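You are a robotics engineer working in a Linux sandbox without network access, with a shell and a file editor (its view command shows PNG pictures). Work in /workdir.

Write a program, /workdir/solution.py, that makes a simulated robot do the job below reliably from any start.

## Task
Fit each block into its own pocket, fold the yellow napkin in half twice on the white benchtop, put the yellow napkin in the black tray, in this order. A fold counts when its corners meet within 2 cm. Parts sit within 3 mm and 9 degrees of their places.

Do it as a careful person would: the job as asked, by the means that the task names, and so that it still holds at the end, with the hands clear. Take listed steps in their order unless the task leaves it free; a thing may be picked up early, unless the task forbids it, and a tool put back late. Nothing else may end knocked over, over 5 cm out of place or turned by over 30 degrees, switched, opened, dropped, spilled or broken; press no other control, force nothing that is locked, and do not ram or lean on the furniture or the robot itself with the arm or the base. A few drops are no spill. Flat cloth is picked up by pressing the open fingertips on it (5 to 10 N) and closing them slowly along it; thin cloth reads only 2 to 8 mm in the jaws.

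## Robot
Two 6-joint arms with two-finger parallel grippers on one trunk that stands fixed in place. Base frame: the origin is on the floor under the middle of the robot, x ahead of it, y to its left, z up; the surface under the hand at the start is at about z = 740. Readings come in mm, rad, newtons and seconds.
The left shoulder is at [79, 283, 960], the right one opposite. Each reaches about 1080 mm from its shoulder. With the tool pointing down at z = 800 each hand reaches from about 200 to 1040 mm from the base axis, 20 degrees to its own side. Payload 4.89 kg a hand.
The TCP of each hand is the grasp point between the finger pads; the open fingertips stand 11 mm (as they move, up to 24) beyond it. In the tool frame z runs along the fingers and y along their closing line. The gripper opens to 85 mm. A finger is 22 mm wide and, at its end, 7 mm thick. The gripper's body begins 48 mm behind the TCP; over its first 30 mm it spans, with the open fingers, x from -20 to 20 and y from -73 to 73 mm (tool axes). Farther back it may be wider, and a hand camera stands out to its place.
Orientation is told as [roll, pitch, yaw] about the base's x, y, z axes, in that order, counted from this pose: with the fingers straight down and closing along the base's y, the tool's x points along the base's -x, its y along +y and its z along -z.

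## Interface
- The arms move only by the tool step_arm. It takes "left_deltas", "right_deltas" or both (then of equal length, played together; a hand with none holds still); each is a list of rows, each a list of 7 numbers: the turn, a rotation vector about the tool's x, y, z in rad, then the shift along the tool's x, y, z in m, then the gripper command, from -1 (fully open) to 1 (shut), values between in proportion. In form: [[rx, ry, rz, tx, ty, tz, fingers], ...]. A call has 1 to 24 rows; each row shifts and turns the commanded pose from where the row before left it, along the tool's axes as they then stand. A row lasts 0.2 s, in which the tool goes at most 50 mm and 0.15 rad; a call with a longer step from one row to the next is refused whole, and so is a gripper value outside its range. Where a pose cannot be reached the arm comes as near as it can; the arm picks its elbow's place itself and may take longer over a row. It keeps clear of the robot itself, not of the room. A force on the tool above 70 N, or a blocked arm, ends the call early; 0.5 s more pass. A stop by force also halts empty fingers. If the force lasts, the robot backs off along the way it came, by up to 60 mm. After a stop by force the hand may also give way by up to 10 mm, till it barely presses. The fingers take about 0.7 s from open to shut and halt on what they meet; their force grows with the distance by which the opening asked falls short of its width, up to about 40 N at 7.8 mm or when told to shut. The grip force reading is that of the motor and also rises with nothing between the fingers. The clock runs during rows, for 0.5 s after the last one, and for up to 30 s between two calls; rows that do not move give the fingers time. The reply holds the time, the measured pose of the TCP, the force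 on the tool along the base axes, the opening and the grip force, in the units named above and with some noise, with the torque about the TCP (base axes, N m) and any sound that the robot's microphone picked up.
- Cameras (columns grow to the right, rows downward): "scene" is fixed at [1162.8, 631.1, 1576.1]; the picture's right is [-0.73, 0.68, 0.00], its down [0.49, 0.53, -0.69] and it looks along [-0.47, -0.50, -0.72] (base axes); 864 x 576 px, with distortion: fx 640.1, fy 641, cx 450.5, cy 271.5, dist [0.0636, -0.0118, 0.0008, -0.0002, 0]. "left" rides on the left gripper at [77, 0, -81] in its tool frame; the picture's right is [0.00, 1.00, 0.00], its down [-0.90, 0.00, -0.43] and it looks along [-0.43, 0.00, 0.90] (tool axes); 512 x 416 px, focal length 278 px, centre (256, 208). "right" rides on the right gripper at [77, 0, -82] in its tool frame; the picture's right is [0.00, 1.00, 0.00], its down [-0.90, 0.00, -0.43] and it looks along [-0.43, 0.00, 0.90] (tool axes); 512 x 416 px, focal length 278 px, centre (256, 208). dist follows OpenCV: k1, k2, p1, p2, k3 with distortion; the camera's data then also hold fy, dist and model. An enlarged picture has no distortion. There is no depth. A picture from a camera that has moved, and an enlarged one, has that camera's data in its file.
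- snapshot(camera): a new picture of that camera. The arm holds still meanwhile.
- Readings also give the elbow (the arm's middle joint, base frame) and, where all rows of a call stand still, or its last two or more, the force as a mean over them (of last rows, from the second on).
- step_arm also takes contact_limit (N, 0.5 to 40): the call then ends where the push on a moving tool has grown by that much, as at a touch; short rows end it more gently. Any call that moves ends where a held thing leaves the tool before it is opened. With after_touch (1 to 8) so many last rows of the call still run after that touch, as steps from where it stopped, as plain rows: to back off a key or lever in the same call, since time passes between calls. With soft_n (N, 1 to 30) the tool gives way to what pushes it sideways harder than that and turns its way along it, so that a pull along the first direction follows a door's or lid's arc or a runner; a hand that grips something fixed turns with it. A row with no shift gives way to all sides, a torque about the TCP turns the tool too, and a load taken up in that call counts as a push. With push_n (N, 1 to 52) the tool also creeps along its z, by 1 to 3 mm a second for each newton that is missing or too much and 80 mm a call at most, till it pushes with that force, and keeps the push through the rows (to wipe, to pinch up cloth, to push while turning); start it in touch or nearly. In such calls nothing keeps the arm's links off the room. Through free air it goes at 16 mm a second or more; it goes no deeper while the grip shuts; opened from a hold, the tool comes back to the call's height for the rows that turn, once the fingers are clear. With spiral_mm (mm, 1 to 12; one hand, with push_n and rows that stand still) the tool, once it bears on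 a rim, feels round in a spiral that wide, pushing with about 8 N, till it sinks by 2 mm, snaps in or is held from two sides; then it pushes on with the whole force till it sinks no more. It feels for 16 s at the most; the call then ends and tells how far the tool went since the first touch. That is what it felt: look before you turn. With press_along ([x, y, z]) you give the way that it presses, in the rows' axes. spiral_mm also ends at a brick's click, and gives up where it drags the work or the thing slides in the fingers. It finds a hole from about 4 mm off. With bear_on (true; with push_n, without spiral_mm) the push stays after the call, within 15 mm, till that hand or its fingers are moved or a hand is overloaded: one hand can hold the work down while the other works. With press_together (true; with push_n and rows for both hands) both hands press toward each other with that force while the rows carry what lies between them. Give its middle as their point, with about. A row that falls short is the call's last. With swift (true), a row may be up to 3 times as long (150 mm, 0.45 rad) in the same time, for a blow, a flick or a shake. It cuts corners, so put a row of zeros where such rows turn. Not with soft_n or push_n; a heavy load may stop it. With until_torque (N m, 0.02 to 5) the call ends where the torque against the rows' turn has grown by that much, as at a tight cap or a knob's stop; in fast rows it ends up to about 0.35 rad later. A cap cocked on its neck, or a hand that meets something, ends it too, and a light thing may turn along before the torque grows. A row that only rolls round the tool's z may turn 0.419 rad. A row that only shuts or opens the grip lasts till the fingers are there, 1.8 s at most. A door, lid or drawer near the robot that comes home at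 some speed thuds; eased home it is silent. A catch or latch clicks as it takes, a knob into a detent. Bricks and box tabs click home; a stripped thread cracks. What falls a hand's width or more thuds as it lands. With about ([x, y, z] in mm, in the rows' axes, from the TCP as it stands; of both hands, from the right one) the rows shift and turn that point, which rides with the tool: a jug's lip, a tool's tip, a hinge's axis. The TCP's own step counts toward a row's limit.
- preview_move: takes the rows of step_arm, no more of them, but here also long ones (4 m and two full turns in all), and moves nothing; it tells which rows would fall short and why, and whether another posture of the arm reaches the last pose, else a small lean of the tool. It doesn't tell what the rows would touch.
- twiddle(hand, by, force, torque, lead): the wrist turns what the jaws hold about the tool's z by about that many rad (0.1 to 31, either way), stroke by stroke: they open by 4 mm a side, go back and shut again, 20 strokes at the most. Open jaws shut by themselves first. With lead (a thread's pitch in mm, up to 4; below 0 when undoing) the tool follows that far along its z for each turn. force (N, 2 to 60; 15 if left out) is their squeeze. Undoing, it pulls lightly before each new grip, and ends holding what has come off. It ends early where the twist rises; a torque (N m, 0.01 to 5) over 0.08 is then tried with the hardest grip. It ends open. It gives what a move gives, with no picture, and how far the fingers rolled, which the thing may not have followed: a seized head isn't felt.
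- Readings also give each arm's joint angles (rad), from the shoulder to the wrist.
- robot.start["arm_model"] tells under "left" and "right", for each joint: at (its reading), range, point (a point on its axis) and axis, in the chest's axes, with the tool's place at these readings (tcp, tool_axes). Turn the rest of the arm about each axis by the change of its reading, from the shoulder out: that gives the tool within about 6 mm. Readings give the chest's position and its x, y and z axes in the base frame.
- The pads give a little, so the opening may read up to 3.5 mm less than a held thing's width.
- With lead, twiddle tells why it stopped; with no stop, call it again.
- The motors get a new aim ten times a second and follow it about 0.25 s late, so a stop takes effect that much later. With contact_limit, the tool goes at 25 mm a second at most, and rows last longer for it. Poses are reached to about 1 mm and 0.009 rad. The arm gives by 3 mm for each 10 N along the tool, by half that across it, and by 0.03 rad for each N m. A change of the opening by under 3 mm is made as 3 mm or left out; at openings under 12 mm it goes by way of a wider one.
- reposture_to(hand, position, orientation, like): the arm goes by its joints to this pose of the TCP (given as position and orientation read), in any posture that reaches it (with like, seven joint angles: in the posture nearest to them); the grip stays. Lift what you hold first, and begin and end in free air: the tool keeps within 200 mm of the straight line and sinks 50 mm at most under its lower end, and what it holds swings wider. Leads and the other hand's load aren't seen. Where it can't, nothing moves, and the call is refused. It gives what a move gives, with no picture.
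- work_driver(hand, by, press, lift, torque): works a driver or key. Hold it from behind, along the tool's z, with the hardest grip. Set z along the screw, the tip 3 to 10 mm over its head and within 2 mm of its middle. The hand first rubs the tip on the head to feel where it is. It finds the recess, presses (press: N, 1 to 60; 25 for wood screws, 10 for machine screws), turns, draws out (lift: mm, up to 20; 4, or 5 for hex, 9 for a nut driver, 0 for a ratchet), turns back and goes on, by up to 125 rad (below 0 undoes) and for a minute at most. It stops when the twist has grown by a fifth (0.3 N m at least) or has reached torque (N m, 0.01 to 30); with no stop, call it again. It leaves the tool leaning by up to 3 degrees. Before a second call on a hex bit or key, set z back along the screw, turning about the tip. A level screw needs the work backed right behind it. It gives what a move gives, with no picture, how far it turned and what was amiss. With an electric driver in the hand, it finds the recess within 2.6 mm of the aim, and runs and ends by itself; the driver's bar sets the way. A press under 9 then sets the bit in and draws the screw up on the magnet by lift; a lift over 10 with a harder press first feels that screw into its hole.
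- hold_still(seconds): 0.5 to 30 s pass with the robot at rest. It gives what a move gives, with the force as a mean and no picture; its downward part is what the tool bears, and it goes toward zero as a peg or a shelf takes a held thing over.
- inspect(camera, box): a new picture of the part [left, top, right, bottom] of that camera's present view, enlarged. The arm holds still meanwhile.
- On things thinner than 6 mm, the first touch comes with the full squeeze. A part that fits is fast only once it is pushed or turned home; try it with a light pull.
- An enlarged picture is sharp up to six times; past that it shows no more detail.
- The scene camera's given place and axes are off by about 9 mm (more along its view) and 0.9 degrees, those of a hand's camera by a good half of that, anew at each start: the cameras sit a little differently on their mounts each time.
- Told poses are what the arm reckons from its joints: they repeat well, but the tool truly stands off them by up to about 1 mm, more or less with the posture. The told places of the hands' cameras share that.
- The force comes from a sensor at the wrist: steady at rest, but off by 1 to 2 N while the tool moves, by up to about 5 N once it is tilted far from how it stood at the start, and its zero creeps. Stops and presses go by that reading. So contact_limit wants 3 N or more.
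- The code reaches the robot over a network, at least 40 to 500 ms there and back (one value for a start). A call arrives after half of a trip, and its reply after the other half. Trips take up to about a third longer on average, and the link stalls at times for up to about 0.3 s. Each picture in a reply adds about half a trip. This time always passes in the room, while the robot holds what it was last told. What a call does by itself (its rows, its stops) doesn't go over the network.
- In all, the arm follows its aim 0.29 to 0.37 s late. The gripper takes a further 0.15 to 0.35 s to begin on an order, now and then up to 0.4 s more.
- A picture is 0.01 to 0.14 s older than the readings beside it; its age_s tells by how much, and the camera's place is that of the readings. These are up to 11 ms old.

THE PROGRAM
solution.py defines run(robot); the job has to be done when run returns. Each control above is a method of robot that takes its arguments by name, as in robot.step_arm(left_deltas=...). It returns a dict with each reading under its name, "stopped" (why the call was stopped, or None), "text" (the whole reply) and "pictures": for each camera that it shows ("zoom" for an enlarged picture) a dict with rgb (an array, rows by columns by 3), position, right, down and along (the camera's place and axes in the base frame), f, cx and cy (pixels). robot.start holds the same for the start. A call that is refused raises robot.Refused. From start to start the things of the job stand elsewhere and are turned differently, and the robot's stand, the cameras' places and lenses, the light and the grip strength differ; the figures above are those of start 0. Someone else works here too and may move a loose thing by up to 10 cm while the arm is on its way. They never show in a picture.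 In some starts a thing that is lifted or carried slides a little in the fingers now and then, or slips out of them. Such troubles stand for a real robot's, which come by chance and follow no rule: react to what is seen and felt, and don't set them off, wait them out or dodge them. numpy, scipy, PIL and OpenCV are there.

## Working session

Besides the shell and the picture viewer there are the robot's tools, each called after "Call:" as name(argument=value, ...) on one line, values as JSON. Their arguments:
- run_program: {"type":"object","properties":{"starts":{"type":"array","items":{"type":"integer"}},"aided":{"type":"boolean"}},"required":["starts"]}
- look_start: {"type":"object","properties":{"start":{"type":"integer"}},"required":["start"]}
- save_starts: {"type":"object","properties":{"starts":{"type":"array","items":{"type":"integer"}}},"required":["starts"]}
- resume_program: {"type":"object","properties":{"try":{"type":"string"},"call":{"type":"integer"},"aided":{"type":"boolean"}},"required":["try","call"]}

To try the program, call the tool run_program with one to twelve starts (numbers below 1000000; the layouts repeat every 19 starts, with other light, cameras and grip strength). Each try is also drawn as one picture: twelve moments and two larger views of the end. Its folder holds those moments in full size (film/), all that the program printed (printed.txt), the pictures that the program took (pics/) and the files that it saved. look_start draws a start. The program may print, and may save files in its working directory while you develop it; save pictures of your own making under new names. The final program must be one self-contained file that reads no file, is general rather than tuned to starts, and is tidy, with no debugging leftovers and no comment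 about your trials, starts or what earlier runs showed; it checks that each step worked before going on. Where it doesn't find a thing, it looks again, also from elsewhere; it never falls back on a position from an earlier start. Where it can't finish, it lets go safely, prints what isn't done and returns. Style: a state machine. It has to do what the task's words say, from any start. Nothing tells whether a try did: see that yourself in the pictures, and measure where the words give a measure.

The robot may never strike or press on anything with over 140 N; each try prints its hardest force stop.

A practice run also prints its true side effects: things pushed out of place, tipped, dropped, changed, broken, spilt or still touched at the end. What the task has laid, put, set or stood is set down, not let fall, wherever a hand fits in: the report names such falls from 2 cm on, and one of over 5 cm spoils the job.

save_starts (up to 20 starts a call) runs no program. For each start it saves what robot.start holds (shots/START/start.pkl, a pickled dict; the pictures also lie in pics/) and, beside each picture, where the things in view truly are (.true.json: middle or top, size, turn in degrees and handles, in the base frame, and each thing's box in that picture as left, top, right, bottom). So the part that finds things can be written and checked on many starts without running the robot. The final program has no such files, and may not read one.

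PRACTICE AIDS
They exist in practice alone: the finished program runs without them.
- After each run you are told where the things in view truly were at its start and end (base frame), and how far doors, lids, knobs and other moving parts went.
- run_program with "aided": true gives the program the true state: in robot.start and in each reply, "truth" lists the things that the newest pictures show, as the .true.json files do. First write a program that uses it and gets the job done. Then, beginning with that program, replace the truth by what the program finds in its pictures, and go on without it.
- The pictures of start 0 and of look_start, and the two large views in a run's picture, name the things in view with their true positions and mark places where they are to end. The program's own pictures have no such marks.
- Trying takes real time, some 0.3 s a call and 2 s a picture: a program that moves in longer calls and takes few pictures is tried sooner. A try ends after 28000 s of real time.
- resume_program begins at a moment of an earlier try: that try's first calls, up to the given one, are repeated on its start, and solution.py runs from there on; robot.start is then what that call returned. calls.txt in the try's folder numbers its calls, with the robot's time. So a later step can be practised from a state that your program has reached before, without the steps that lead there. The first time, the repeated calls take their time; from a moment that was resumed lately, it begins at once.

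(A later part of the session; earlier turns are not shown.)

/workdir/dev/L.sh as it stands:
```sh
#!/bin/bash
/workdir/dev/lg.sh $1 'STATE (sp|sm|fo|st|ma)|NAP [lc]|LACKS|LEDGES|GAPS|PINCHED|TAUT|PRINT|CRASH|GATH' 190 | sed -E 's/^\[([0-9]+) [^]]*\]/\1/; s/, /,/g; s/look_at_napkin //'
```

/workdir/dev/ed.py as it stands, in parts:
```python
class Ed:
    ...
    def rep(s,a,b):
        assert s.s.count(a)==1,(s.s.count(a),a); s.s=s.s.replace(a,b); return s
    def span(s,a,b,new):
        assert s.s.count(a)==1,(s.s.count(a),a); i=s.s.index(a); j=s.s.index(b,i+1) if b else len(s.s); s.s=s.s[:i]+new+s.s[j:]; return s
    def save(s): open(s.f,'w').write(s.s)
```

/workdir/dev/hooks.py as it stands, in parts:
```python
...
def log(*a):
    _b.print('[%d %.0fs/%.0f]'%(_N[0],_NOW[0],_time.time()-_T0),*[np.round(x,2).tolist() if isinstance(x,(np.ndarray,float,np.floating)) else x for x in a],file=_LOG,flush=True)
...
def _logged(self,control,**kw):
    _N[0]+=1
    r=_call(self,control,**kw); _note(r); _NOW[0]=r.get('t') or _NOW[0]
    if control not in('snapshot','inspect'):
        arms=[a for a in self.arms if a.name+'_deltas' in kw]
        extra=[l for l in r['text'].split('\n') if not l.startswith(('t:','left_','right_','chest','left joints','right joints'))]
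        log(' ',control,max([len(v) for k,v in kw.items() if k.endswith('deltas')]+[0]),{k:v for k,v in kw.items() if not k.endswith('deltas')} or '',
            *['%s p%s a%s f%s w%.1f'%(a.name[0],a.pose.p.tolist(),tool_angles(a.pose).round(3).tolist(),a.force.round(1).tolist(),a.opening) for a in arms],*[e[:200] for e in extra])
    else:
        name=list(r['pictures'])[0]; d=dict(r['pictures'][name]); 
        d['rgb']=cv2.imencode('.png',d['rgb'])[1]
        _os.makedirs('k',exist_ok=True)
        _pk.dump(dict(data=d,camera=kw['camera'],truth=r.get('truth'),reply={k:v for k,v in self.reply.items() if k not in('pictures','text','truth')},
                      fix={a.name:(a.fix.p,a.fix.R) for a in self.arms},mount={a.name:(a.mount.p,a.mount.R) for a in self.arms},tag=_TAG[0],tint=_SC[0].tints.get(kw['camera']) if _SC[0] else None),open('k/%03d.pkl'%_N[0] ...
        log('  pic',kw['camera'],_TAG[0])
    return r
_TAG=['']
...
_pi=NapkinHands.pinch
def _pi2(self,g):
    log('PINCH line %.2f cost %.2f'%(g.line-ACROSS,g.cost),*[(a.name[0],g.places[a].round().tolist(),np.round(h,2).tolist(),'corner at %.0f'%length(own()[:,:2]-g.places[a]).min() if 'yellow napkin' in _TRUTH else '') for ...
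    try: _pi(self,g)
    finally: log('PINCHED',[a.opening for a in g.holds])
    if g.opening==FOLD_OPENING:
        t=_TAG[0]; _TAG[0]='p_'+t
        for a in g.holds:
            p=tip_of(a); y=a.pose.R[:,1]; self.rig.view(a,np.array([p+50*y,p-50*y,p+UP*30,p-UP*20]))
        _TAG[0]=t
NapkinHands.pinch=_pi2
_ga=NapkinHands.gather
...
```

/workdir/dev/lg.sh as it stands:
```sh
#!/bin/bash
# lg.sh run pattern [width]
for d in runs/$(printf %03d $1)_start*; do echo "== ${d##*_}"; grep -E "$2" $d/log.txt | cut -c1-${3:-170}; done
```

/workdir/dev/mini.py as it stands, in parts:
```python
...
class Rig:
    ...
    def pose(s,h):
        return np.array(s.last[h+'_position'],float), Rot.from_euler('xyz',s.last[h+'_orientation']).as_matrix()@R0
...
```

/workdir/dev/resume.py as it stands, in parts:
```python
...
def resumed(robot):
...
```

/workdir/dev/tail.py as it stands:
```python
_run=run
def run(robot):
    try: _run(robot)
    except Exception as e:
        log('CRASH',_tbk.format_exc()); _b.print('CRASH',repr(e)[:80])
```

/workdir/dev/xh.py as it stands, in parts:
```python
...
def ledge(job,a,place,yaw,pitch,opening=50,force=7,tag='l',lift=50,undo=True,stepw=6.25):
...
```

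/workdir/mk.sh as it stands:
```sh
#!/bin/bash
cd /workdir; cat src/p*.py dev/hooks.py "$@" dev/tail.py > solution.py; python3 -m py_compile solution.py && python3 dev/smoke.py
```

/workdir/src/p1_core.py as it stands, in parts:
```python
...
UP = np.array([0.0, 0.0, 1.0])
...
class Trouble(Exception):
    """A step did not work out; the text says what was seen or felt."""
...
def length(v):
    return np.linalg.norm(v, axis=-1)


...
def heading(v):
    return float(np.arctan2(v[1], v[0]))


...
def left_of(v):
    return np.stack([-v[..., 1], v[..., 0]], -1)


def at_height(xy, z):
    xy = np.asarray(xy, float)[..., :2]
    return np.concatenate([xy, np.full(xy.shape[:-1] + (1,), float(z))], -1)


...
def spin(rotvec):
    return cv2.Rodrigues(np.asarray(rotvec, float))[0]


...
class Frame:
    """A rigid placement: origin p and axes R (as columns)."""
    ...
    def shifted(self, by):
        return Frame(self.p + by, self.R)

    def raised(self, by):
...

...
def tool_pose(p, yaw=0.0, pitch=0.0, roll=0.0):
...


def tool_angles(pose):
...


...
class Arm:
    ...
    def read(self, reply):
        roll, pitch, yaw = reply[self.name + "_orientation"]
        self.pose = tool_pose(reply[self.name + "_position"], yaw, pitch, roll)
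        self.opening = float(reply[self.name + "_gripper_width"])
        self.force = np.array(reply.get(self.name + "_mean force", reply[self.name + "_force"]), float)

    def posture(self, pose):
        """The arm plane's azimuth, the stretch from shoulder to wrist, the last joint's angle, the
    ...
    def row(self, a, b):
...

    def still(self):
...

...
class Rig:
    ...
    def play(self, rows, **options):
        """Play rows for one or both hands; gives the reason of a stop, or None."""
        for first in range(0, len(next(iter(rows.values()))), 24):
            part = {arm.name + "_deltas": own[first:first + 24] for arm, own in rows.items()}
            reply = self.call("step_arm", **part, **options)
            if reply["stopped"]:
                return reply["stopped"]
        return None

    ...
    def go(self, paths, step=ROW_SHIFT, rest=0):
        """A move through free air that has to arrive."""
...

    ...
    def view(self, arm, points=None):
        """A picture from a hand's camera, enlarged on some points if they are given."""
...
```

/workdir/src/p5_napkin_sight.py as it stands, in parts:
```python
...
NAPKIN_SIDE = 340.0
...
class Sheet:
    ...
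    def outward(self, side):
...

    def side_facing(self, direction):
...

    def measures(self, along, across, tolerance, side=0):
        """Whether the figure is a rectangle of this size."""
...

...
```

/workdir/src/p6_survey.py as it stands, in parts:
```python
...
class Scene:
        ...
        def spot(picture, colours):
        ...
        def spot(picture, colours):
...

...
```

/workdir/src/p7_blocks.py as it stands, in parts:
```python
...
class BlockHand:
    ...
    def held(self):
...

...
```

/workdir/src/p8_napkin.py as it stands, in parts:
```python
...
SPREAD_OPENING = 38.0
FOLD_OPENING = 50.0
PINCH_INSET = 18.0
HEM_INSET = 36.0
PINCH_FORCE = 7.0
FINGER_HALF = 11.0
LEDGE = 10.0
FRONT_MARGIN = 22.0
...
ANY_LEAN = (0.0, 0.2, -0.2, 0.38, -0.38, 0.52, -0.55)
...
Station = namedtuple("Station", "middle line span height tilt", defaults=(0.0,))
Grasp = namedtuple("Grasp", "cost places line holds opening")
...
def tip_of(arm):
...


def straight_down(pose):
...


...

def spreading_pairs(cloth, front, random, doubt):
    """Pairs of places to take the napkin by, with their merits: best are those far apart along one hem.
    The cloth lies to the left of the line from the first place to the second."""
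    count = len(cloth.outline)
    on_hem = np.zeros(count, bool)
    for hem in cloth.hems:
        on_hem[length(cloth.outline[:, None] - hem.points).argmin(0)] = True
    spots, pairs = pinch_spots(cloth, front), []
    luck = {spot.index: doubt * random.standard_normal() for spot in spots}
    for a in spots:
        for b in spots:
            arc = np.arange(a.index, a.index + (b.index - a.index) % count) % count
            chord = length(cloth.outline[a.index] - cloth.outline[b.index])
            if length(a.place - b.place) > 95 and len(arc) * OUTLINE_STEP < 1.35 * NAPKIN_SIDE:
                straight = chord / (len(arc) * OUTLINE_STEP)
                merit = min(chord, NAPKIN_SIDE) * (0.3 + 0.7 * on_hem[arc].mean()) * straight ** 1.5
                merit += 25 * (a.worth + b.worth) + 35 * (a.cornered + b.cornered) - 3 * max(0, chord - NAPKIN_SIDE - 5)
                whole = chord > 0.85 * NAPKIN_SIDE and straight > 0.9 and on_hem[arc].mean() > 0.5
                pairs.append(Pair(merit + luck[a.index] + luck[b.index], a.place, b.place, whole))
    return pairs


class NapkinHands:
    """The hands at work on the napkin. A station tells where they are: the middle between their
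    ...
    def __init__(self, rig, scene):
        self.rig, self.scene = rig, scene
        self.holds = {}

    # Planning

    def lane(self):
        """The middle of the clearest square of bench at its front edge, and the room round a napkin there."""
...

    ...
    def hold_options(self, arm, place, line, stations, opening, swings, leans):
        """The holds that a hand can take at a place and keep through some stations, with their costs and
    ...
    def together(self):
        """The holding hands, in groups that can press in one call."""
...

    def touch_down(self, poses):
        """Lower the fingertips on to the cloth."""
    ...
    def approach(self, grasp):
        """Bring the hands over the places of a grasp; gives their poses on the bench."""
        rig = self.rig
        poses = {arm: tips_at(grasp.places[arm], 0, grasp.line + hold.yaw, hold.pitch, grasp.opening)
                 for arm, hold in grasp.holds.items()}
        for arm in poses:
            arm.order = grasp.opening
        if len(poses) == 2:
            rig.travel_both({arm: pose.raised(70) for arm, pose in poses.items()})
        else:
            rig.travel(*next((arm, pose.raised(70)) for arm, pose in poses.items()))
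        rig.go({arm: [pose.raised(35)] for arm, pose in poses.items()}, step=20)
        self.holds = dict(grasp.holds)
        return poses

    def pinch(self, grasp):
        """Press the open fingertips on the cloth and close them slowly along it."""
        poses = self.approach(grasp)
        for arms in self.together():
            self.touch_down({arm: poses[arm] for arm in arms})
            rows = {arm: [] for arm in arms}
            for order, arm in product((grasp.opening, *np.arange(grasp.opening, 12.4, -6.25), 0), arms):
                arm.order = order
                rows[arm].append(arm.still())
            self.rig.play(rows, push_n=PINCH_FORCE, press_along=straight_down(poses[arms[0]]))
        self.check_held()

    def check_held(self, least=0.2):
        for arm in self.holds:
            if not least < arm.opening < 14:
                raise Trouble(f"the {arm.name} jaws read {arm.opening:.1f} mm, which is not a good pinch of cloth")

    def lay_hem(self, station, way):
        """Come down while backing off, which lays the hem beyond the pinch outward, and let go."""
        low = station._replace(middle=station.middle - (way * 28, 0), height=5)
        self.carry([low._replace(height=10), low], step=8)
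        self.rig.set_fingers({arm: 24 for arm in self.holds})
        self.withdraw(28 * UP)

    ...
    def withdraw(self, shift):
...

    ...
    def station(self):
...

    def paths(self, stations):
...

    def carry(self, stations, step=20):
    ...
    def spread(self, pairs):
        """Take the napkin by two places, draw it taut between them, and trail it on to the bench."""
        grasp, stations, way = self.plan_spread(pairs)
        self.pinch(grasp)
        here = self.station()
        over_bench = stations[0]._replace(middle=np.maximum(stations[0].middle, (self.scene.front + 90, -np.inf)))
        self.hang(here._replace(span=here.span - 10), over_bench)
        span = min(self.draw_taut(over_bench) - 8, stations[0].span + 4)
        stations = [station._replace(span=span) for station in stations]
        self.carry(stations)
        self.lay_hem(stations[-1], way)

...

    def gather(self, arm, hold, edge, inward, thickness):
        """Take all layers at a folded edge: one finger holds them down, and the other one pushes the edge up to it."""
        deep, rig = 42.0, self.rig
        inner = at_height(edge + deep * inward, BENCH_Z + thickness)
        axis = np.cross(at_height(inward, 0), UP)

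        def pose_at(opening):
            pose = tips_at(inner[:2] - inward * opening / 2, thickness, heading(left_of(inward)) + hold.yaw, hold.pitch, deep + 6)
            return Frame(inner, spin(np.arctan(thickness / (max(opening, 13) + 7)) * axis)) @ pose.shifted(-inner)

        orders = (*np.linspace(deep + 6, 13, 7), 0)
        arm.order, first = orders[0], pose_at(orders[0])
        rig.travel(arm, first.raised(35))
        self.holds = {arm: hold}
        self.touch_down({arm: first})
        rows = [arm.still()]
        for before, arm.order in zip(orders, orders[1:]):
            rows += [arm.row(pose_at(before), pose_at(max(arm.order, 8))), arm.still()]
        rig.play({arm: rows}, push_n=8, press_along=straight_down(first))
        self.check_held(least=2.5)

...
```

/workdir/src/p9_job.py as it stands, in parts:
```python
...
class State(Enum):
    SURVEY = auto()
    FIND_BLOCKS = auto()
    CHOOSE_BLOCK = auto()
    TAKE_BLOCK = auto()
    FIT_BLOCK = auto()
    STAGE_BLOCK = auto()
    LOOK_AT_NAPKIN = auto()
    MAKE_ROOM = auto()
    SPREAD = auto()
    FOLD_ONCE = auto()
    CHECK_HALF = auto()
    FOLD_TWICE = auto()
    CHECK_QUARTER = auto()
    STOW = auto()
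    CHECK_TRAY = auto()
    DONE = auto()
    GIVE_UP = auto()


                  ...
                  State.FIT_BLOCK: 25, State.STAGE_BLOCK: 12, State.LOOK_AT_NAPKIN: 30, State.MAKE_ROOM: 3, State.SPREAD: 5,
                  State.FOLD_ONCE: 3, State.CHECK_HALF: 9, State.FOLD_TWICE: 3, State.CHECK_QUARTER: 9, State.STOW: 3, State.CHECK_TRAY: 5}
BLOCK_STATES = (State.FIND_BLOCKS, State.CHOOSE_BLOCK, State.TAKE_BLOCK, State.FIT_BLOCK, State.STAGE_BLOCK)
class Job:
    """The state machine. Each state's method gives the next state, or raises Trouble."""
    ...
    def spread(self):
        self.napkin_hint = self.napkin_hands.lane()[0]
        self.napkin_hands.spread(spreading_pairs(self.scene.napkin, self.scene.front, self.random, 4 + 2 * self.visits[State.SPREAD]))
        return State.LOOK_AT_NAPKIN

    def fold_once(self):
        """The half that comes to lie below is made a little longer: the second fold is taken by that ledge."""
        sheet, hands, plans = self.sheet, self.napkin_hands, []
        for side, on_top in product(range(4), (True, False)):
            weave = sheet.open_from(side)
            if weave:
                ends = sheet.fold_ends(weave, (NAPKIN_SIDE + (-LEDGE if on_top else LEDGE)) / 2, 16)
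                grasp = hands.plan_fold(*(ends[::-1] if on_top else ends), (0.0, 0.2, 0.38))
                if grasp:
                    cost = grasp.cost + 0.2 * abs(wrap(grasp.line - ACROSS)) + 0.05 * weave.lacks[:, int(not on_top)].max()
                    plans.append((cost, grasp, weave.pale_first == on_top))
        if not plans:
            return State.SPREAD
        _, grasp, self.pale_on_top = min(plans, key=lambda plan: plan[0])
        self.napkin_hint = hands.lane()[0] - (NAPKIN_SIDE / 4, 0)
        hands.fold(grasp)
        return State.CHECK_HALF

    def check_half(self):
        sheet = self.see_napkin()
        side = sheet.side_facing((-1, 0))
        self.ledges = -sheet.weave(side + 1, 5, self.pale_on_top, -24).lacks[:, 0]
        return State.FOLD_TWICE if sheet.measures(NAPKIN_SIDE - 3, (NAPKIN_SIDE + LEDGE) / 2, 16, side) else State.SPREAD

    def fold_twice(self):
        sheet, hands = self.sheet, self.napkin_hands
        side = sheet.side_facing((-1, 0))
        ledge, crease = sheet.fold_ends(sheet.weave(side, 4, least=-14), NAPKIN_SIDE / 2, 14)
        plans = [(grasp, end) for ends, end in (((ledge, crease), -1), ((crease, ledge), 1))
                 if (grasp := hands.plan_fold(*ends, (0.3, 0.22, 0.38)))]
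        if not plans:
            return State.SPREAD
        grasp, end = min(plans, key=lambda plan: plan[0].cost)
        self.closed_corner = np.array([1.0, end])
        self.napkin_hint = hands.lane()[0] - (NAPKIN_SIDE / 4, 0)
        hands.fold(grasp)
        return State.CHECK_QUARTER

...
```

View /workdir/v/a.png

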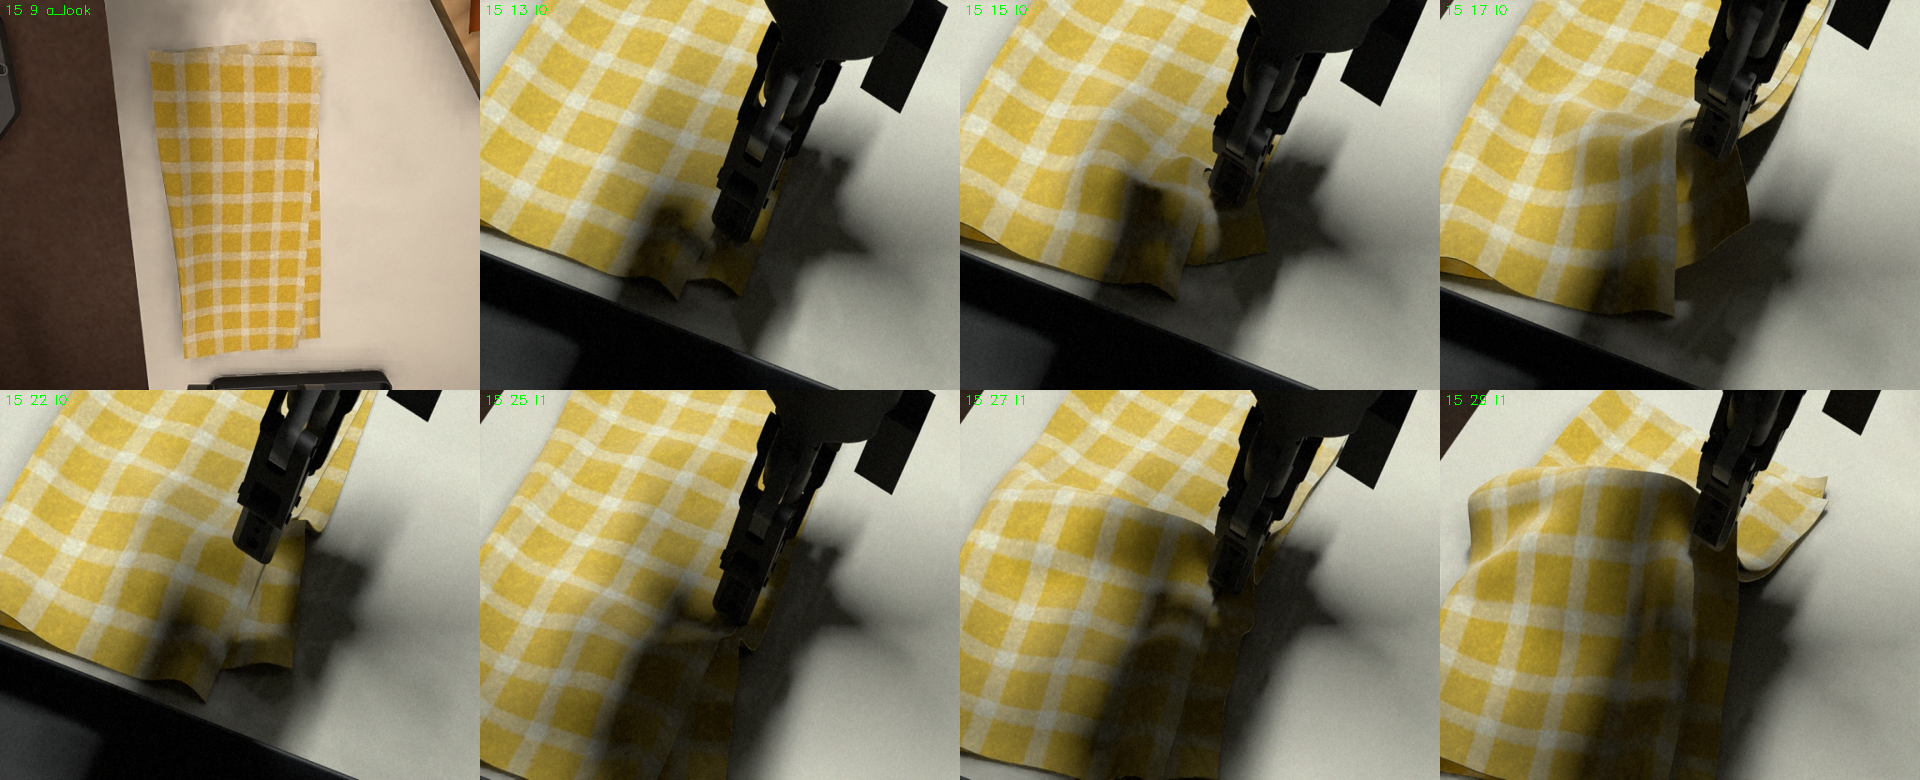

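```bash
cd /workdir && cat dev/x3.py dev/ed.py dev/pv.py; python3 - <<'E'
exec(open('dev/ed.py').read())
e=Ed('p8')
e.rep("PINCH_FORCE = 7.0\n","PINCH_FORCE = 7.0\nFOLD_FORCE = 10.0\n")
e.rep("LEDGE = 10.0","LEDGE = 8.0")
e.span("    def pinch(self, grasp):","    def check_held",'''    def press(self, poses, force):
        """Press the fingertips on the cloth, giving way till both fingers of a hand bear alike; gives the options that keep the press."""
        self.touch_down(poses)
        options = dict(push_n=force, press_along=straight_down(next(iter(poses.values()))))
        self.rig.play({arm: [arm.still()] * 10 for arm in poses}, soft_n=1, **options)
        return options

    def pinch(self, grasp, force):
        """Press the open fingertips on the cloth and close them slowly along it."""
        poses = self.approach(grasp)
        for arms in self.together():
            pressing = self.press({arm: poses[arm] for arm in arms}, force)
            rows = {arm: [] for arm in arms}
            for order, arm in product((*np.arange(grasp.opening, 12.4, -6.25), 0), arms):
                arm.order = order
                rows[arm].append(arm.still())
            self.rig.play(rows, **pressing)
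        self.check_held()

''')
e.rep("        self.pinch(grasp)\n        here = self.station()\n        over","        self.pinch(grasp, PINCH_FORCE)\n        here = self.station()\n        over")
e.rep("        self.pinch(grasp)\n        self.check_held(least=1.2)","        self.pinch(grasp, FOLD_FORCE)\n        self.check_held(least=1.2)")
e.rep("    def gather(self,",'''    def tuck(self, place, inward, by):
        """Draw the top layer's hem inward: one finger holds the layer down and the other pushes a low ridge up to it."""
        line = heading(left_of(inward))
        options = [(cost, arm, hold) for arm in self.rig.arms
                   for cost, hold, _ in self.hold_options(arm, place, line, [Station(place, line, 0, 30)], TUCK_OPENING, (0,), ANY_LEAN)]
        if not options:
            raise Trouble("the middle of the folded napkin is out of reach")
        _, arm, hold = min(options, key=lambda option: option[0])
        poses = self.approach(Grasp(0, {arm: place}, line, {arm: hold}, TUCK_OPENING))
        pressing = self.press(poses, PINCH_FORCE)
        rows, steps = [], max(1, int(by / 4))
        for _ in range(steps):
            arm.order -= by / steps
            rows += [arm.row(arm.pose, arm.pose.shifted(at_height(inward, 0) * by / steps / 2)), arm.still()]
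        self.rig.play({arm: rows}, **pressing)
        self.withdraw(10 * UP)

    def gather(self,''')
e.rep("FOLD_OPENING = 50.0\n","FOLD_OPENING = 50.0\nTUCK_OPENING = 48.0\n")
e.save()
e=Ed('p9')
e.rep("    CHECK_HALF = auto()\n","    CHECK_HALF = auto()\n    MAKE_LEDGE = auto()\n")
e.rep("State.CHECK_HALF: 9,","State.CHECK_HALF: 9, State.MAKE_LEDGE: 4,")
e.rep("(NAPKIN_SIDE + (-LEDGE if on_top else LEDGE)) / 2, 16)","NAPKIN_SIDE / 2, 16)")
e.rep('''        """The half that comes to lie below is made a little longer: the second fold is taken by that ledge."""\n''',"")
e.span("        return State.FOLD_TWICE if sheet.measures(NAPKIN_SIDE - 3","    def fold_twice",'''        if not sheet.measures(NAPKIN_SIDE - 3, NAPKIN_SIDE / 2, 16, side):
            return State.SPREAD
        return State.FOLD_TWICE if self.ledges[2] > LEDGE - 2.5 else State.MAKE_LEDGE

    def make_ledge(self):
        sheet = self.sheet
        self.napkin_hint = sheet.cloth.middle
        self.napkin_hands.tuck(sheet.corners.mean(0), -sheet.outward(sheet.side_facing((-1, 0))), LEDGE + 2 - self.ledges[2])
        return State.CHECK_HALF

''')
e.save()
s=open('dev/hooks.py').read()
s=s.replace("def _pi2(self,g):","def _pi2(self,g,*f):").replace("try: _pi(self,g)","try: _pi(self,g,*f)")
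s=s.replace("""            p=tip_of(a); y=a.pose.R[:,1]; self.rig.view(a,np.array([p+50*y,p-50*y,p+UP*30,p-UP*20]))
        _TAG[0]=t
NapkinHands.pinch""","""            p=tip_of(a); y=a.pose.R[:,1]; self.rig.view(a,np.array([p+70*y,p-70*y,p+UP*30,p-UP*20]))
        _TAG[0]=t
NapkinHands.pinch""")
open('dev/hooks.py','w').write(s)
E
./mk.sh dev/resume.py dev/x3.py | tail -3
```

```text
_la=Job.look_at_napkin
def _la2(self):
    r=_la(self)
    return State.SPREAD if r is State.FOLD_ONCE and not self.visits[State.SPREAD] else r
Job.look_at_napkin=_la2
class Ed:
    def __init__(s,f): s.f='/workdir/src/'+[n for n in __import__('os').listdir('/workdir/src') if n.startswith(f)][0]; s.s=open(s.f).read()
    def rep(s,a,b):
        assert s.s.count(a)==1,(s.s.count(a),a); s.s=s.s.replace(a,b); return s
    def span(s,a,b,new):
        assert s.s.count(a)==1,(s.s.count(a),a); i=s.s.index(a); j=s.s.index(b,i+1) if b else len(s.s); s.s=s.s[:i]+new+s.s[j:]; return s
    def save(s): open(s.f,'w').write(s.s)
# pv.py cols w run_start[,..] [tags]: plan views of the napkin with hems, true corners and the pinch places chosen next
exec(open('dev/common.py').read())
import re,ast
cols,w=int(sys.argv[1]),int(sys.argv[2]); ims=[]
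for r in sys.argv[3].split(','):
    a,b=r.split('_'); d=f'runs/{int(a):03d}_start{b}'; L=open(d+'/log.txt').read().split('\n')
    nums=[int(l[1:].split()[0]) for l in L if ' CLOTH ' in l]
    for n in nums:
        if len(sys.argv)>4 and str(n) not in sys.argv[4].split(','): continue
        p,k=kpic(f'{d}/k/{n:03d}.pkl'); C=Colours(p,k['tint'])
        c0=see_cloth(p,C,WORKSPACE,np.zeros(p.hand.shape,bool))
        if c0 is None: continue
        plan=Plan(c0.middle-215,c0.middle+215,1.25); c=see_cloth(p,C,plan,np.zeros(p.hand.shape,bool))
        im=np.ascontiguousarray(np.dstack([plan.draw(p,np.float32(p.rgb[...,i]),742) for i in range(3)])); im=np.uint8(np.clip(im*230/max(40,np.percentile(im,99)),0,255))
        px=lambda q: tuple(int(v) for v in (np.array(q[:2])-plan.low)[::-1]/plan.cell)
        for h in c.hems: cv2.polylines(im,[np.int32([px(q) for q in h.points])],False,(0,160,255),2)
        for q in k['T'].get('yellow napkin',{}).get('own_corners',[]): cv2.circle(im,px(q),3,(255,0,0),-1)
        for l in L:
            if l.startswith(f'[{n} ') and 'PINCH line' in l:
                for m in re.finditer(r"\('([lr])', (\[[^\]]*\])",l): cv2.circle(im,px(ast.literal_eval(m[2])),9,(0,0,255) if m[1]=='l' else (255,0,255),2)
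        im=np.ascontiguousarray(im[::-1,::-1]); st=[l.split()[3] for l in L if l.startswith(f'[{n} ') and 'STATE' in l]
        text(im,f'{b} {n} {" ".join(st)}'); ims.append(im)
sheet(ims,cols,w=w)
smoke ok
```

```bash
cd /workdir && cat >> dev/x3.py <<'E'
_sp=Job.spread
Job.spread=lambda self: State.GIVE_UP if self.visits[State.FOLD_ONCE] else _sp(self)
E
./mk.sh dev/resume.py dev/x3.py | tail -3
```

```text
smoke ok
```

Call:
resume_program(try="009_start15", call=267, aided=true)

```text
start 15: the program ran to its end; ended at 768 s after 109 calls; force stops 0; side effects: none; picture: runs/031_start15/film.png
truly, at the start (base frame, mm): block board middle [955.0, 77.0, 750.0], turned 40.0 degrees; square block middle [925.0, 253.0, 761.0], turned 166.0 degrees; round block middle [708.0, 32.0, 761.0], turned -103.0 degrees; hexagonal block middle [652.0, -49.0, 761.0], turned -45.0 degrees; triangular block middle [817.0, 362.0, 761.0], turned 133.0 degrees; oblong block middle [677.0, 112.0, 761.0], turned -30.0 degrees; half-round block middle [810.0, 13.0, 761.0], turned -86.0 degrees; pentagonal block middle [741.0, 303.0, 761.0], turned 18.0 degrees; oval block middle [792.0, 108.0, 761.0], turned -159.0 degrees; trapezoid block middle [647.0, 395.0, 761.0], turned -75.0 degrees; yellow napkin middle [818.0, -199.0, 760.0], its own corners [[808.0, -108.0, 741.0], [742.0, -179.0, 741.0], [819.0, -292.0, 741.0], [905.0, -139.0, 741.0]], 27% lying open; white benchtop top [925.0, -150.0, 740.0], turned -90.0 degrees; kit tray top [770.0, -485.0, 744.0], turned -90.0 degrees; black tray middle [770.0, -485.0, 755.0], turned -90.0 degrees
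truly, at the end (base frame, mm): block board middle [955.0, 77.0, 750.0], turned 40.0 degrees; square block middle [877.0, 84.0, 768.0], turned 129.0 degrees; round block middle [919.0, 119.0, 768.0], turned -95.0 degrees; hexagonal block middle [962.0, 155.0, 768.0], turned -21.0 degrees; triangular block middle [910.0, 37.0, 768.0], turned 160.0 degrees; oblong block middle [955.0, 77.0, 768.0], turned 39.0 degrees; half-round block middle [997.0, 114.0, 768.0], turned 40.0 degrees; pentagonal block middle [948.0, 0.0, 768.0], turned -33.0 degrees; oval block middle [990.0, 34.0, 768.0], turned -141.0 degrees; trapezoid block middle [1034.0, 69.0, 768.0], turned 40.0 degrees; yellow napkin middle [693.0, -232.0, 746.0], its own corners [[778.0, -400.0, 760.0], [847.0, -111.0, 749.0], [619.0, -50.0, 748.0], [646.0, -365.0, 766.0]], 57% lying open; white benchtop top [925.0, -150.0, 740.0], turned -90.0 degrees; kit tray top [771.0, -521.0, 744.0], turned -90.0 degrees
```

```bash
cd /workdir && dev/L.sh 31; python3 dev/pv.py 4 480 31_15
```

```text
== start15
5 NAP [[915,-20,744],[596,-30,759],[598,-357,756],[917,-350,741]] open 0.97 top 759.0
5 LACKS [[0,0,1,2,3],[13,6,3,6,16],[1,0,1,1,2],[4,3,2,3,5]] [False,False,False,True]
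5 STATE make_room 
14 NAP [[915,-20,744],[596,-30,759],[598,-357,756],[917,-350,741]] open 0.97 top 759.0
14 LACKS [[1,0,1,2,3],[14,6,3,6,15],[2,0,0,2,2],[4,2,2,2,5]] [False,False,False,True]
14 STATE spread 
22 PINCHED [0.0,2.2]
22 PRINT SPREAD: the left jaws read 0.0 mm,which is not a good pinch of cloth
30 NAP [[912,-29,746],[605,-44,759],[626,-375,756],[929,-340,741]] open 0.92 top 759.0
30 LACKS [[1,1,2,3,1],[11,5,4,7,16],[19,-6,0,1,1],[6,5,3,3,5]] [False,False,False,False]
30 STATE spread 
39 PINCHED [1.9,1.9]
40 PRINT SPREAD: the left hand ended 32 mm short (out of reach)
52 NAP [[929,-129,742],[891,-250,741],[623,-219,750],[932,-273,757]] open 0.28 top 797.0
52 STATE spread 
57 PINCHED [1.9,3.0]
60 TAUT 297.63
71 NAP [[722,-400,746],[846,-138,750],[618,-42,752],[633,-361,778]] open 0.51 top 780.0
71 STATE spread 
76 PINCHED [2.2,3.7]
81 TAUT 319.45
92 NAP [[772,-400,764],[858,-122,749],[629,-50,751],[640,-364,772]] open 0.57 top 776.0
92 STATE spread 
97 PINCHED [3.0,0.0]
97 PRINT SPREAD: the right jaws read 0.0 mm,which is not a good pinch of cloth
105 NAP [[778,-400,760],[847,-111,749],[619,-50,748],[646,-365,766]] open 0.57 top 771.0
105 PRINT GIVE_UP 9
```

View /workdir/v/a.png

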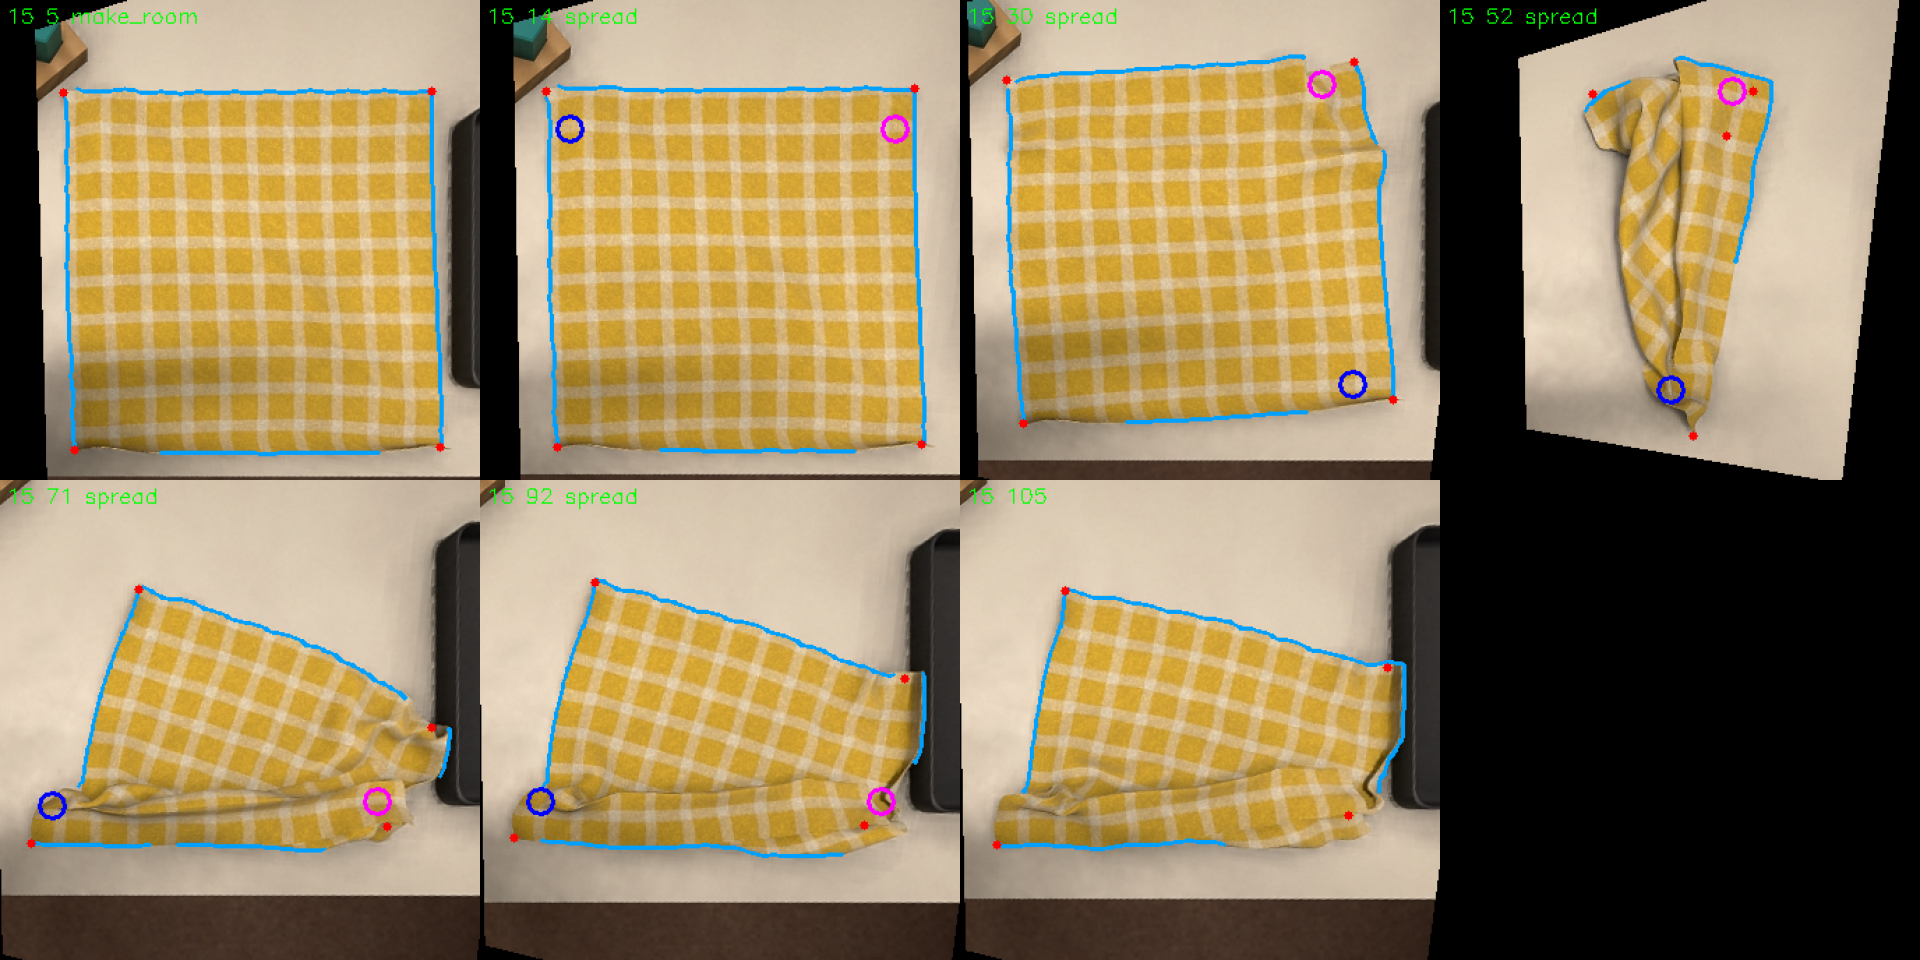

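```bash
cd /workdir && sed -n '1,400p' runs/031_start15/log.txt | awk -F'[][ ]' '($2>=14 && $2<=22)||($2>=30&&$2<=44)||($2>=92&&$2<=97)' | grep -v 'pic \|NAP\|CLOTH\|LACKS' | sed -E "s/, /,/g; s/'press_along': \[[^]]*\]//; s/step_arm//" | cut -c1-290
```

```text
[14 518s/24] STATE spread 
[14 518s/24] PINCH line 0.00 cost 0.79 ('l',[881.0,-42.0],[0.4,-0.2],'corner at 40') ('r',[881.0,-333.0],[3.14,-0.0],'corner at 40')
[15 524s/28]    15  l p[879.8,-37.9,833.5] a[-1.171,-0.197,0.002] f[-0.8,0.6,0.7] w38.1 r p[881.0,-333.6,831.8] a[1.571,-0.003,0.0] f[-0.2,-0.3,0.3] w38.1
[16 525s/30]    2  l p[879.6,-38.0,798.4] a[-1.173,-0.197,0.002] f[-1.0,0.8,0.4] w38.1 r p[880.8,-333.1,796.7] a[1.571,0.005,-0.005] f[0.3,-0.4,-0.1] w38.1
[17 527s/33]    9 {'contact_limit': 4} l p[879.5,-38.1,765.5] a[-1.173,-0.206,0.004] f[-0.9,0.4,1.6] w38.1 stopped in row 9 (left hand): the force on the tool changed by as much as was asked; the commanded pose now lies on the row's line,as far along as the tool got
[18 530s/38]    10 {'soft_n': 1,'push_n': 7.0,} l p[879.8,-37.6,765.0] a[-1.173,-0.199,0.014] f[-1.2,0.4,6.0] w38.1
[19 534s/45]    6 {'push_n': 7.0,} l p[878.8,-38.0,766.7] a[-1.175,-0.202,0.014] f[-0.6,0.6,7.3] w0.0
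[20 536s/50]    9 {'contact_limit': 4} r p[881.1,-333.0,764.7] a[1.571,0.003,-0.005] f[-0.4,-0.8,1.4] w38.1 stopped in row 9 (right hand): the force on the tool changed by as much as was asked; the commanded pose now lies on the row's line,as far along as the tool got
[21 539s/55]    10 {'soft_n': 1,'push_n': 7.0,} r p[881.4,-333.2,764.5] a[1.571,-0.004,-0.003] f[-0.8,-0.6,6.2] w38.1
[22 546s/72]    6 {'push_n': 7.0,} r p[881.8,-332.9,765.9] a[1.571,0.002,-0.002] f[0.1,0.4,7.2] w2.2
[22 546s/72] PINCHED [0.0,2.2]
[22 546s/72] PRINT SPREAD: the left jaws read 0.0 mm,which is not a good pinch of cloth
[30 560s/88] STATE spread 
[30 560s/88] PINCH line 1.67 cost 0.74 ('l',[640.0,-339.0],[-0.4,-0.2],'corner at 39') ('r',[908.0,-312.0],[6.28,0.0],'corner at 35')
[31 567s/91]    18  l p[635.0,-335.8,833.3] a[-0.305,-0.199,0.002] f[-0.3,0.8,0.4] w38.1 r p[907.5,-311.2,831.9] a[0.098,-0.0,0.0] f[-0.3,-0.5,0.0] w38.1
[32 568s/92]    2  l p[636.9,-336.9,797.2] a[-0.307,-0.199,0.001] f[-0.1,1.2,0.5] w38.1 r p[908.3,-312.9,796.7] a[0.096,-0.0,0.002] f[-0.4,-0.2,0.2] w38.1
[33 570s/94]    9 {'contact_limit': 4} l p[636.8,-338.3,777.1] a[-0.299,-0.197,0.002] f[-0.7,0.8,0.0] w38.1 stopped in row 7 (left hand): the force on the tool changed by as much as was asked; the commanded pose now lies on the row's line,as far along as the tool got
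[34 571s/97]    5 {'contact_limit': 4} l p[636.2,-337.5,765.6] a[-0.298,-0.201,0.0] f[-0.3,0.7,1.9] w38.1 stopped in row 5 (left hand): the force on the tool changed by as much as was asked; the commanded pose now lies on the row's line,as far along as the tool got
[35 574s/101]    10 {'soft_n': 1,'push_n': 7.0,} l p[636.2,-337.6,765.5] a[-0.298,-0.202,0.002] f[-1.0,1.6,6.1] w38.1
[36 587s/123]    6 {'push_n': 7.0,} l p[636.8,-337.4,766.7] a[-0.299,-0.204,-0.004] f[-0.0,0.4,7.0] w1.9
[37 589s/128]    9 {'contact_limit': 4} r p[907.6,-312.7,764.7] a[0.098,-0.0,0.0] f[0.2,-0.8,1.5] w38.5 stopped in row 9 (right hand): the force on the tool changed by as much as was asked; the commanded pose now lies on the row's line,as far along as the tool got
[38 592s/133]    10 {'soft_n': 1,'push_n': 7.0,} r p[907.6,-312.7,764.5] a[0.098,-0.004,0.0] f[-0.8,-0.5,6.2] w38.5
[39 596s/140]    6 {'push_n': 7.0,} r p[907.6,-312.2,765.8] a[0.099,-0.009,-0.002] f[-0.0,-0.1,7.5] w1.9
[39 596s/140] PINCHED [1.9,1.9]
[40 598s/147]    12  l p[639.6,-334.2,947.0] a[-0.274,-0.347,-0.092] f[-1.1,1.3,0.2] w1.9 r p[903.9,-314.0,955.6] a[0.099,0.011,0.0] f[-0.2,-0.5,-0.2] w1.9 left hand out of reach,approached as far as the arm can: row 11 (row 11: the arm would meet the other arm; short by 12.0 mm and 0.017 
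[40 598s/147] PRINT SPREAD: the left hand ended 32 mm short (out of reach)
[41 600s/151]    2  r p[904.0,-314.0,955.6] a[0.099,0.011,0.0] f[-0.4,-0.6,-0.2] w38.1
[42 602s/153]    2  r p[903.7,-394.1,995.4] a[0.099,0.011,0.002] f[-0.1,-0.3,-0.1] w38.1
[43 605s/160]    15  r p[380.2,-538.7,1049.1] a[0.002,-0.002,-0.002] f[-1.0,-0.4,-0.2] w38.1
[44 611s/172]    24  l p[958.5,-149.1,1137.5] a[0.548,-1.361,-0.955] f[-3.0,3.8,2.0] w1.9
[92 734s/464] STATE spread 
[92 734s/465] PINCH line 0.00 cost 0.00 ('l',[662.0,-74.0],[0.0,-0.0],'corner at 41') ('r',[662.0,-378.0],[3.14,-0.0],'corner at 26')
[93 740s/468]    14  l p[663.6,-75.2,831.2] a[-1.574,-0.002,0.003] f[0.2,0.5,0.4] w38.1 r p[662.5,-378.0,831.5] a[1.573,-0.003,0.0] f[0.0,-0.1,0.2] w38.5
[94 741s/469]    2  l p[661.4,-74.1,796.0] a[-1.574,-0.002,0.003] f[-0.1,-0.1,-0.2] w38.1 r p[661.9,-378.7,796.5] a[1.571,0.003,-0.002] f[-0.1,-0.3,-0.5] w38.5
[95 744s/476]    9 {'contact_limit': 4} l p[662.0,-73.8,765.6] a[-1.566,-0.002,0.002] f[0.1,0.6,-0.6] w38.1 r p[662.3,-378.1,765.4] a[1.571,0.003,0.0] f[-0.5,-0.6,1.8] w38.5 stopped in row 9 (right hand): the force on the tool changed by as much as was asked; the commanded pose now lies on
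[96 746s/484]    10 {'soft_n': 1,'push_n': 7.0,} l p[662.5,-74.3,763.8] a[-1.566,-0.0,-0.004] f[-0.1,0.7,6.4] w38.5 r p[662.5,-378.0,764.8] a[1.573,-0.003,0.014] f[-0.6,-0.7,5.8] w38.5
[97 754s/511]    6 {'push_n': 7.0,} l p[662.7,-73.9,765.4] a[-1.566,-0.005,-0.002] f[0.4,1.1,7.3] w3.0 r p[662.6,-378.3,766.8] a[1.567,-0.005,0.014] f[-0.5,-0.6,7.2] w0.0
[97 754s/511] PINCHED [3.0,0.0]
[97 754s/511] PRINT SPREAD: the right jaws read 0.0 mm,which is not a good pinch of cloth
```

```bash
cd /workdir
python3 - <<'E'
exec(open('dev/ed.py').read())
e=Ed('p1')
e.rep('''reply[self.name + "_force"]), float)\n''','''reply[self.name + "_force"]), float)\n        self.torque = np.array(reply[self.name + "_ft_torque"], float) @ self.pose.R\n''')
e.save()
e=Ed('p8')
e.span("    def press(self, poses, force):","    def pinch(",'''    def press(self, poses, force):
        """Press the fingertips on the cloth, and roll each hand till its two fingers bear alike. Gives the options that keep the press."""
        free = {arm: arm.torque[0] for arm in poses}
        self.touch_down(poses)
        options = dict(push_n=force, press_along=straight_down(next(iter(poses.values()))))
        self.rig.play({arm: [arm.still()] * 3 for arm in poses}, **options)
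        rolls = dict.fromkeys(poses, 0.0)
        for _ in range(8):
            rows = {}
            for arm in poses:
                bias = (arm.torque[0] - free[arm]) / (force * (arm.opening + 7) / 2000)
                rolls[arm] = 0.008 * bias + (rolls[arm] if bias * np.sign(rolls[arm]) > 0.8 else 0) if abs(bias) > 0.35 else 0
                tip = Frame(tip_of(arm), spin(rolls[arm] * arm.pose.R[:, 0]))
                rows[arm] = [arm.row(arm.pose, tip @ arm.pose.shifted(-tip.p)), arm.still(), arm.still()]
            if not any(rolls.values()):
                break
            self.rig.play(rows, **options)
        return options

''')
e.rep("rig.go({arm: [pose.raised(35)] for arm, pose in poses.items()}, step=20)","rig.go({arm: [pose.raised(35)] for arm, pose in poses.items()}, step=20, rest=2)")
e.rep("def spreading_pairs(cloth, front, random, doubt):","def spreading_pairs(cloth, front, rumpled, random, doubt):")
e.rep('''best are those far apart along one hem.
    The cloth''','''best are those far apart along one hem,
    and away from the rumpled places at which it was last held. The cloth''')
e.rep("    luck = {spot.index: doubt * random.standard_normal() for spot in spots}\n","    luck = {spot.index: doubt * random.standard_normal() - 60 * any(length(spot.place - place) < 60 for place in rumpled)\n            for spot in spots}\n")
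e.rep("        self.holds = {}\n\n    # Planning","        self.holds = {}\n        self.rumpled = []\n\n    # Planning")
e.rep("        self.carry([low._replace(height=10), low], step=8)\n","        self.carry([low._replace(height=10), low], step=8)\n        self.rumpled = [tip_of(arm)[:2] for arm in self.holds]\n")
e.save()
e=Ed('p9')
e.rep("""        self.napkin_hint = self.napkin_hands.lane()[0]
        self.napkin_hands.spread(spreading_pairs(self.scene.napkin, self.scene.front, self.random, 4 + 2 * self.visits[State.SPREAD]))""","""        scene, hands = self.scene, self.napkin_hands
        self.napkin_hint = hands.lane()[0]
        hands.spread(spreading_pairs(scene.napkin, scene.front, hands.rumpled, self.random, 4 + 2 * self.visits[State.SPREAD]))""")
e.save()
s=open('dev/hooks.py').read()
s=s.replace("'%s p%s a%s f%s w%.1f'%(a.name[0],a.pose.p.tolist(),tool_angles(a.pose).round(3).tolist(),a.force.round(1).tolist(),a.opening)","'%s p%s a%s f%s t%.2f w%.1f'%(a.name[0],a.pose.p.tolist(),tool_angles(a.pose).round(3).tolist(),a.force.round(1).tolist(),a.torque[0],a.opening)")
open('dev/hooks.py','w').write(s)
E
cat > dev/x7.py <<'E'
_run0=run
def run(robot):
    job=resumed(robot); L,R=job.rig.arms
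    def pv(paths):
        rows={}
        for arm,path in paths.items():
            ps=[arm.pose]+path; rows[arm.name+'_deltas']=[arm.row(a,b) for a,b in zip(ps,ps[1:])]
        t=_time.time()
        try: r=robot.preview_move(**rows); log('PREVIEW',_time.time()-t,{k:v for k,v in r.items() if k!='pictures'})
        except robot.Refused as e: log('PREVIEW refused',str(e))
    pv({L:[tool_pose((640,-100,900),-0.3),tool_pose((640,-100,800),-0.3)],R:[tool_pose((800,-400,900),0.1),tool_pose((800,-400,800),0.1)]})
    pv({L:[tool_pose((640,-100,900),-0.3),tool_pose((637,-337,800),-0.3,-0.2),tool_pose((640,-334,975),-0.274,-0.4,-0.1)],R:[tool_pose((900,-400,900),0.1),tool_pose((905,-313,800),0.1),tool_pose((905,-313,975),0.1)]})
    pv({L:[tool_pose((640,-100,900),-0.3),tool_pose((1100,-300,800),-0.3)]})
    job.run(State.LOOK_AT_NAPKIN)
E
./mk.sh dev/resume.py dev/x3.py dev/x7.py | tail -3
```

```text
AttributeError: 'Robot' object has no attribute 'preview_move'
```

Call:
resume_program(try="009_start15", call=267, aided=true)

```text
start 15: the program ran to its end; ended at 745 s after 132 calls; force stops 1, the hardest at 70 N; side effects: none; picture: runs/032_start15/film.png
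truly, at the start (base frame, mm): block board middle [955.0, 77.0, 750.0], turned 40.0 degrees; square block middle [925.0, 253.0, 761.0], turned 166.0 degrees; round block middle [708.0, 32.0, 761.0], turned -103.0 degrees; hexagonal block middle [652.0, -49.0, 761.0], turned -45.0 degrees; triangular block middle [817.0, 362.0, 761.0], turned 133.0 degrees; oblong block middle [677.0, 112.0, 761.0], turned -30.0 degrees; half-round block middle [810.0, 13.0, 761.0], turned -86.0 degrees; pentagonal block middle [741.0, 303.0, 761.0], turned 18.0 degrees; oval block middle [792.0, 108.0, 761.0], turned -159.0 degrees; trapezoid block middle [647.0, 395.0, 761.0], turned -75.0 degrees; yellow napkin middle [818.0, -199.0, 760.0], its own corners [[808.0, -108.0, 741.0], [742.0, -179.0, 741.0], [819.0, -292.0, 741.0], [905.0, -139.0, 741.0]], 27% lying open; white benchtop top [925.0, -150.0, 740.0], turned -90.0 degrees; kit tray top [770.0, -485.0, 744.0], turned -90.0 degrees; black tray middle [770.0, -485.0, 755.0], turned -90.0 degrees
truly, at the end (base frame, mm): block board middle [955.0, 77.0, 750.0], turned 40.0 degrees; square block middle [877.0, 84.0, 768.0], turned 129.0 degrees; round block middle [919.0, 119.0, 768.0], turned -95.0 degrees; hexagonal block middle [962.0, 155.0, 768.0], turned -21.0 degrees; triangular block middle [910.0, 37.0, 768.0], turned 160.0 degrees; oblong block middle [955.0, 77.0, 768.0], turned 39.0 degrees; half-round block middle [997.0, 114.0, 768.0], turned 40.0 degrees; pentagonal block middle [948.0, 0.0, 768.0], turned -33.0 degrees; oval block middle [990.0, 34.0, 768.0], turned -141.0 degrees; trapezoid block middle [1034.0, 69.0, 768.0], turned 40.0 degrees; yellow napkin middle [687.0, -214.0, 742.0], its own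 corners [[606.0, -53.0, 741.0], [608.0, -59.0, 754.0], [618.0, -383.0, 754.0], [612.0, -375.0, 749.0]], 49% lying open; white benchtop top [925.0, -150.0, 740.0], turned -90.0 degrees; kit tray top [770.0, -521.0, 744.0], turned -90.0 degrees
```

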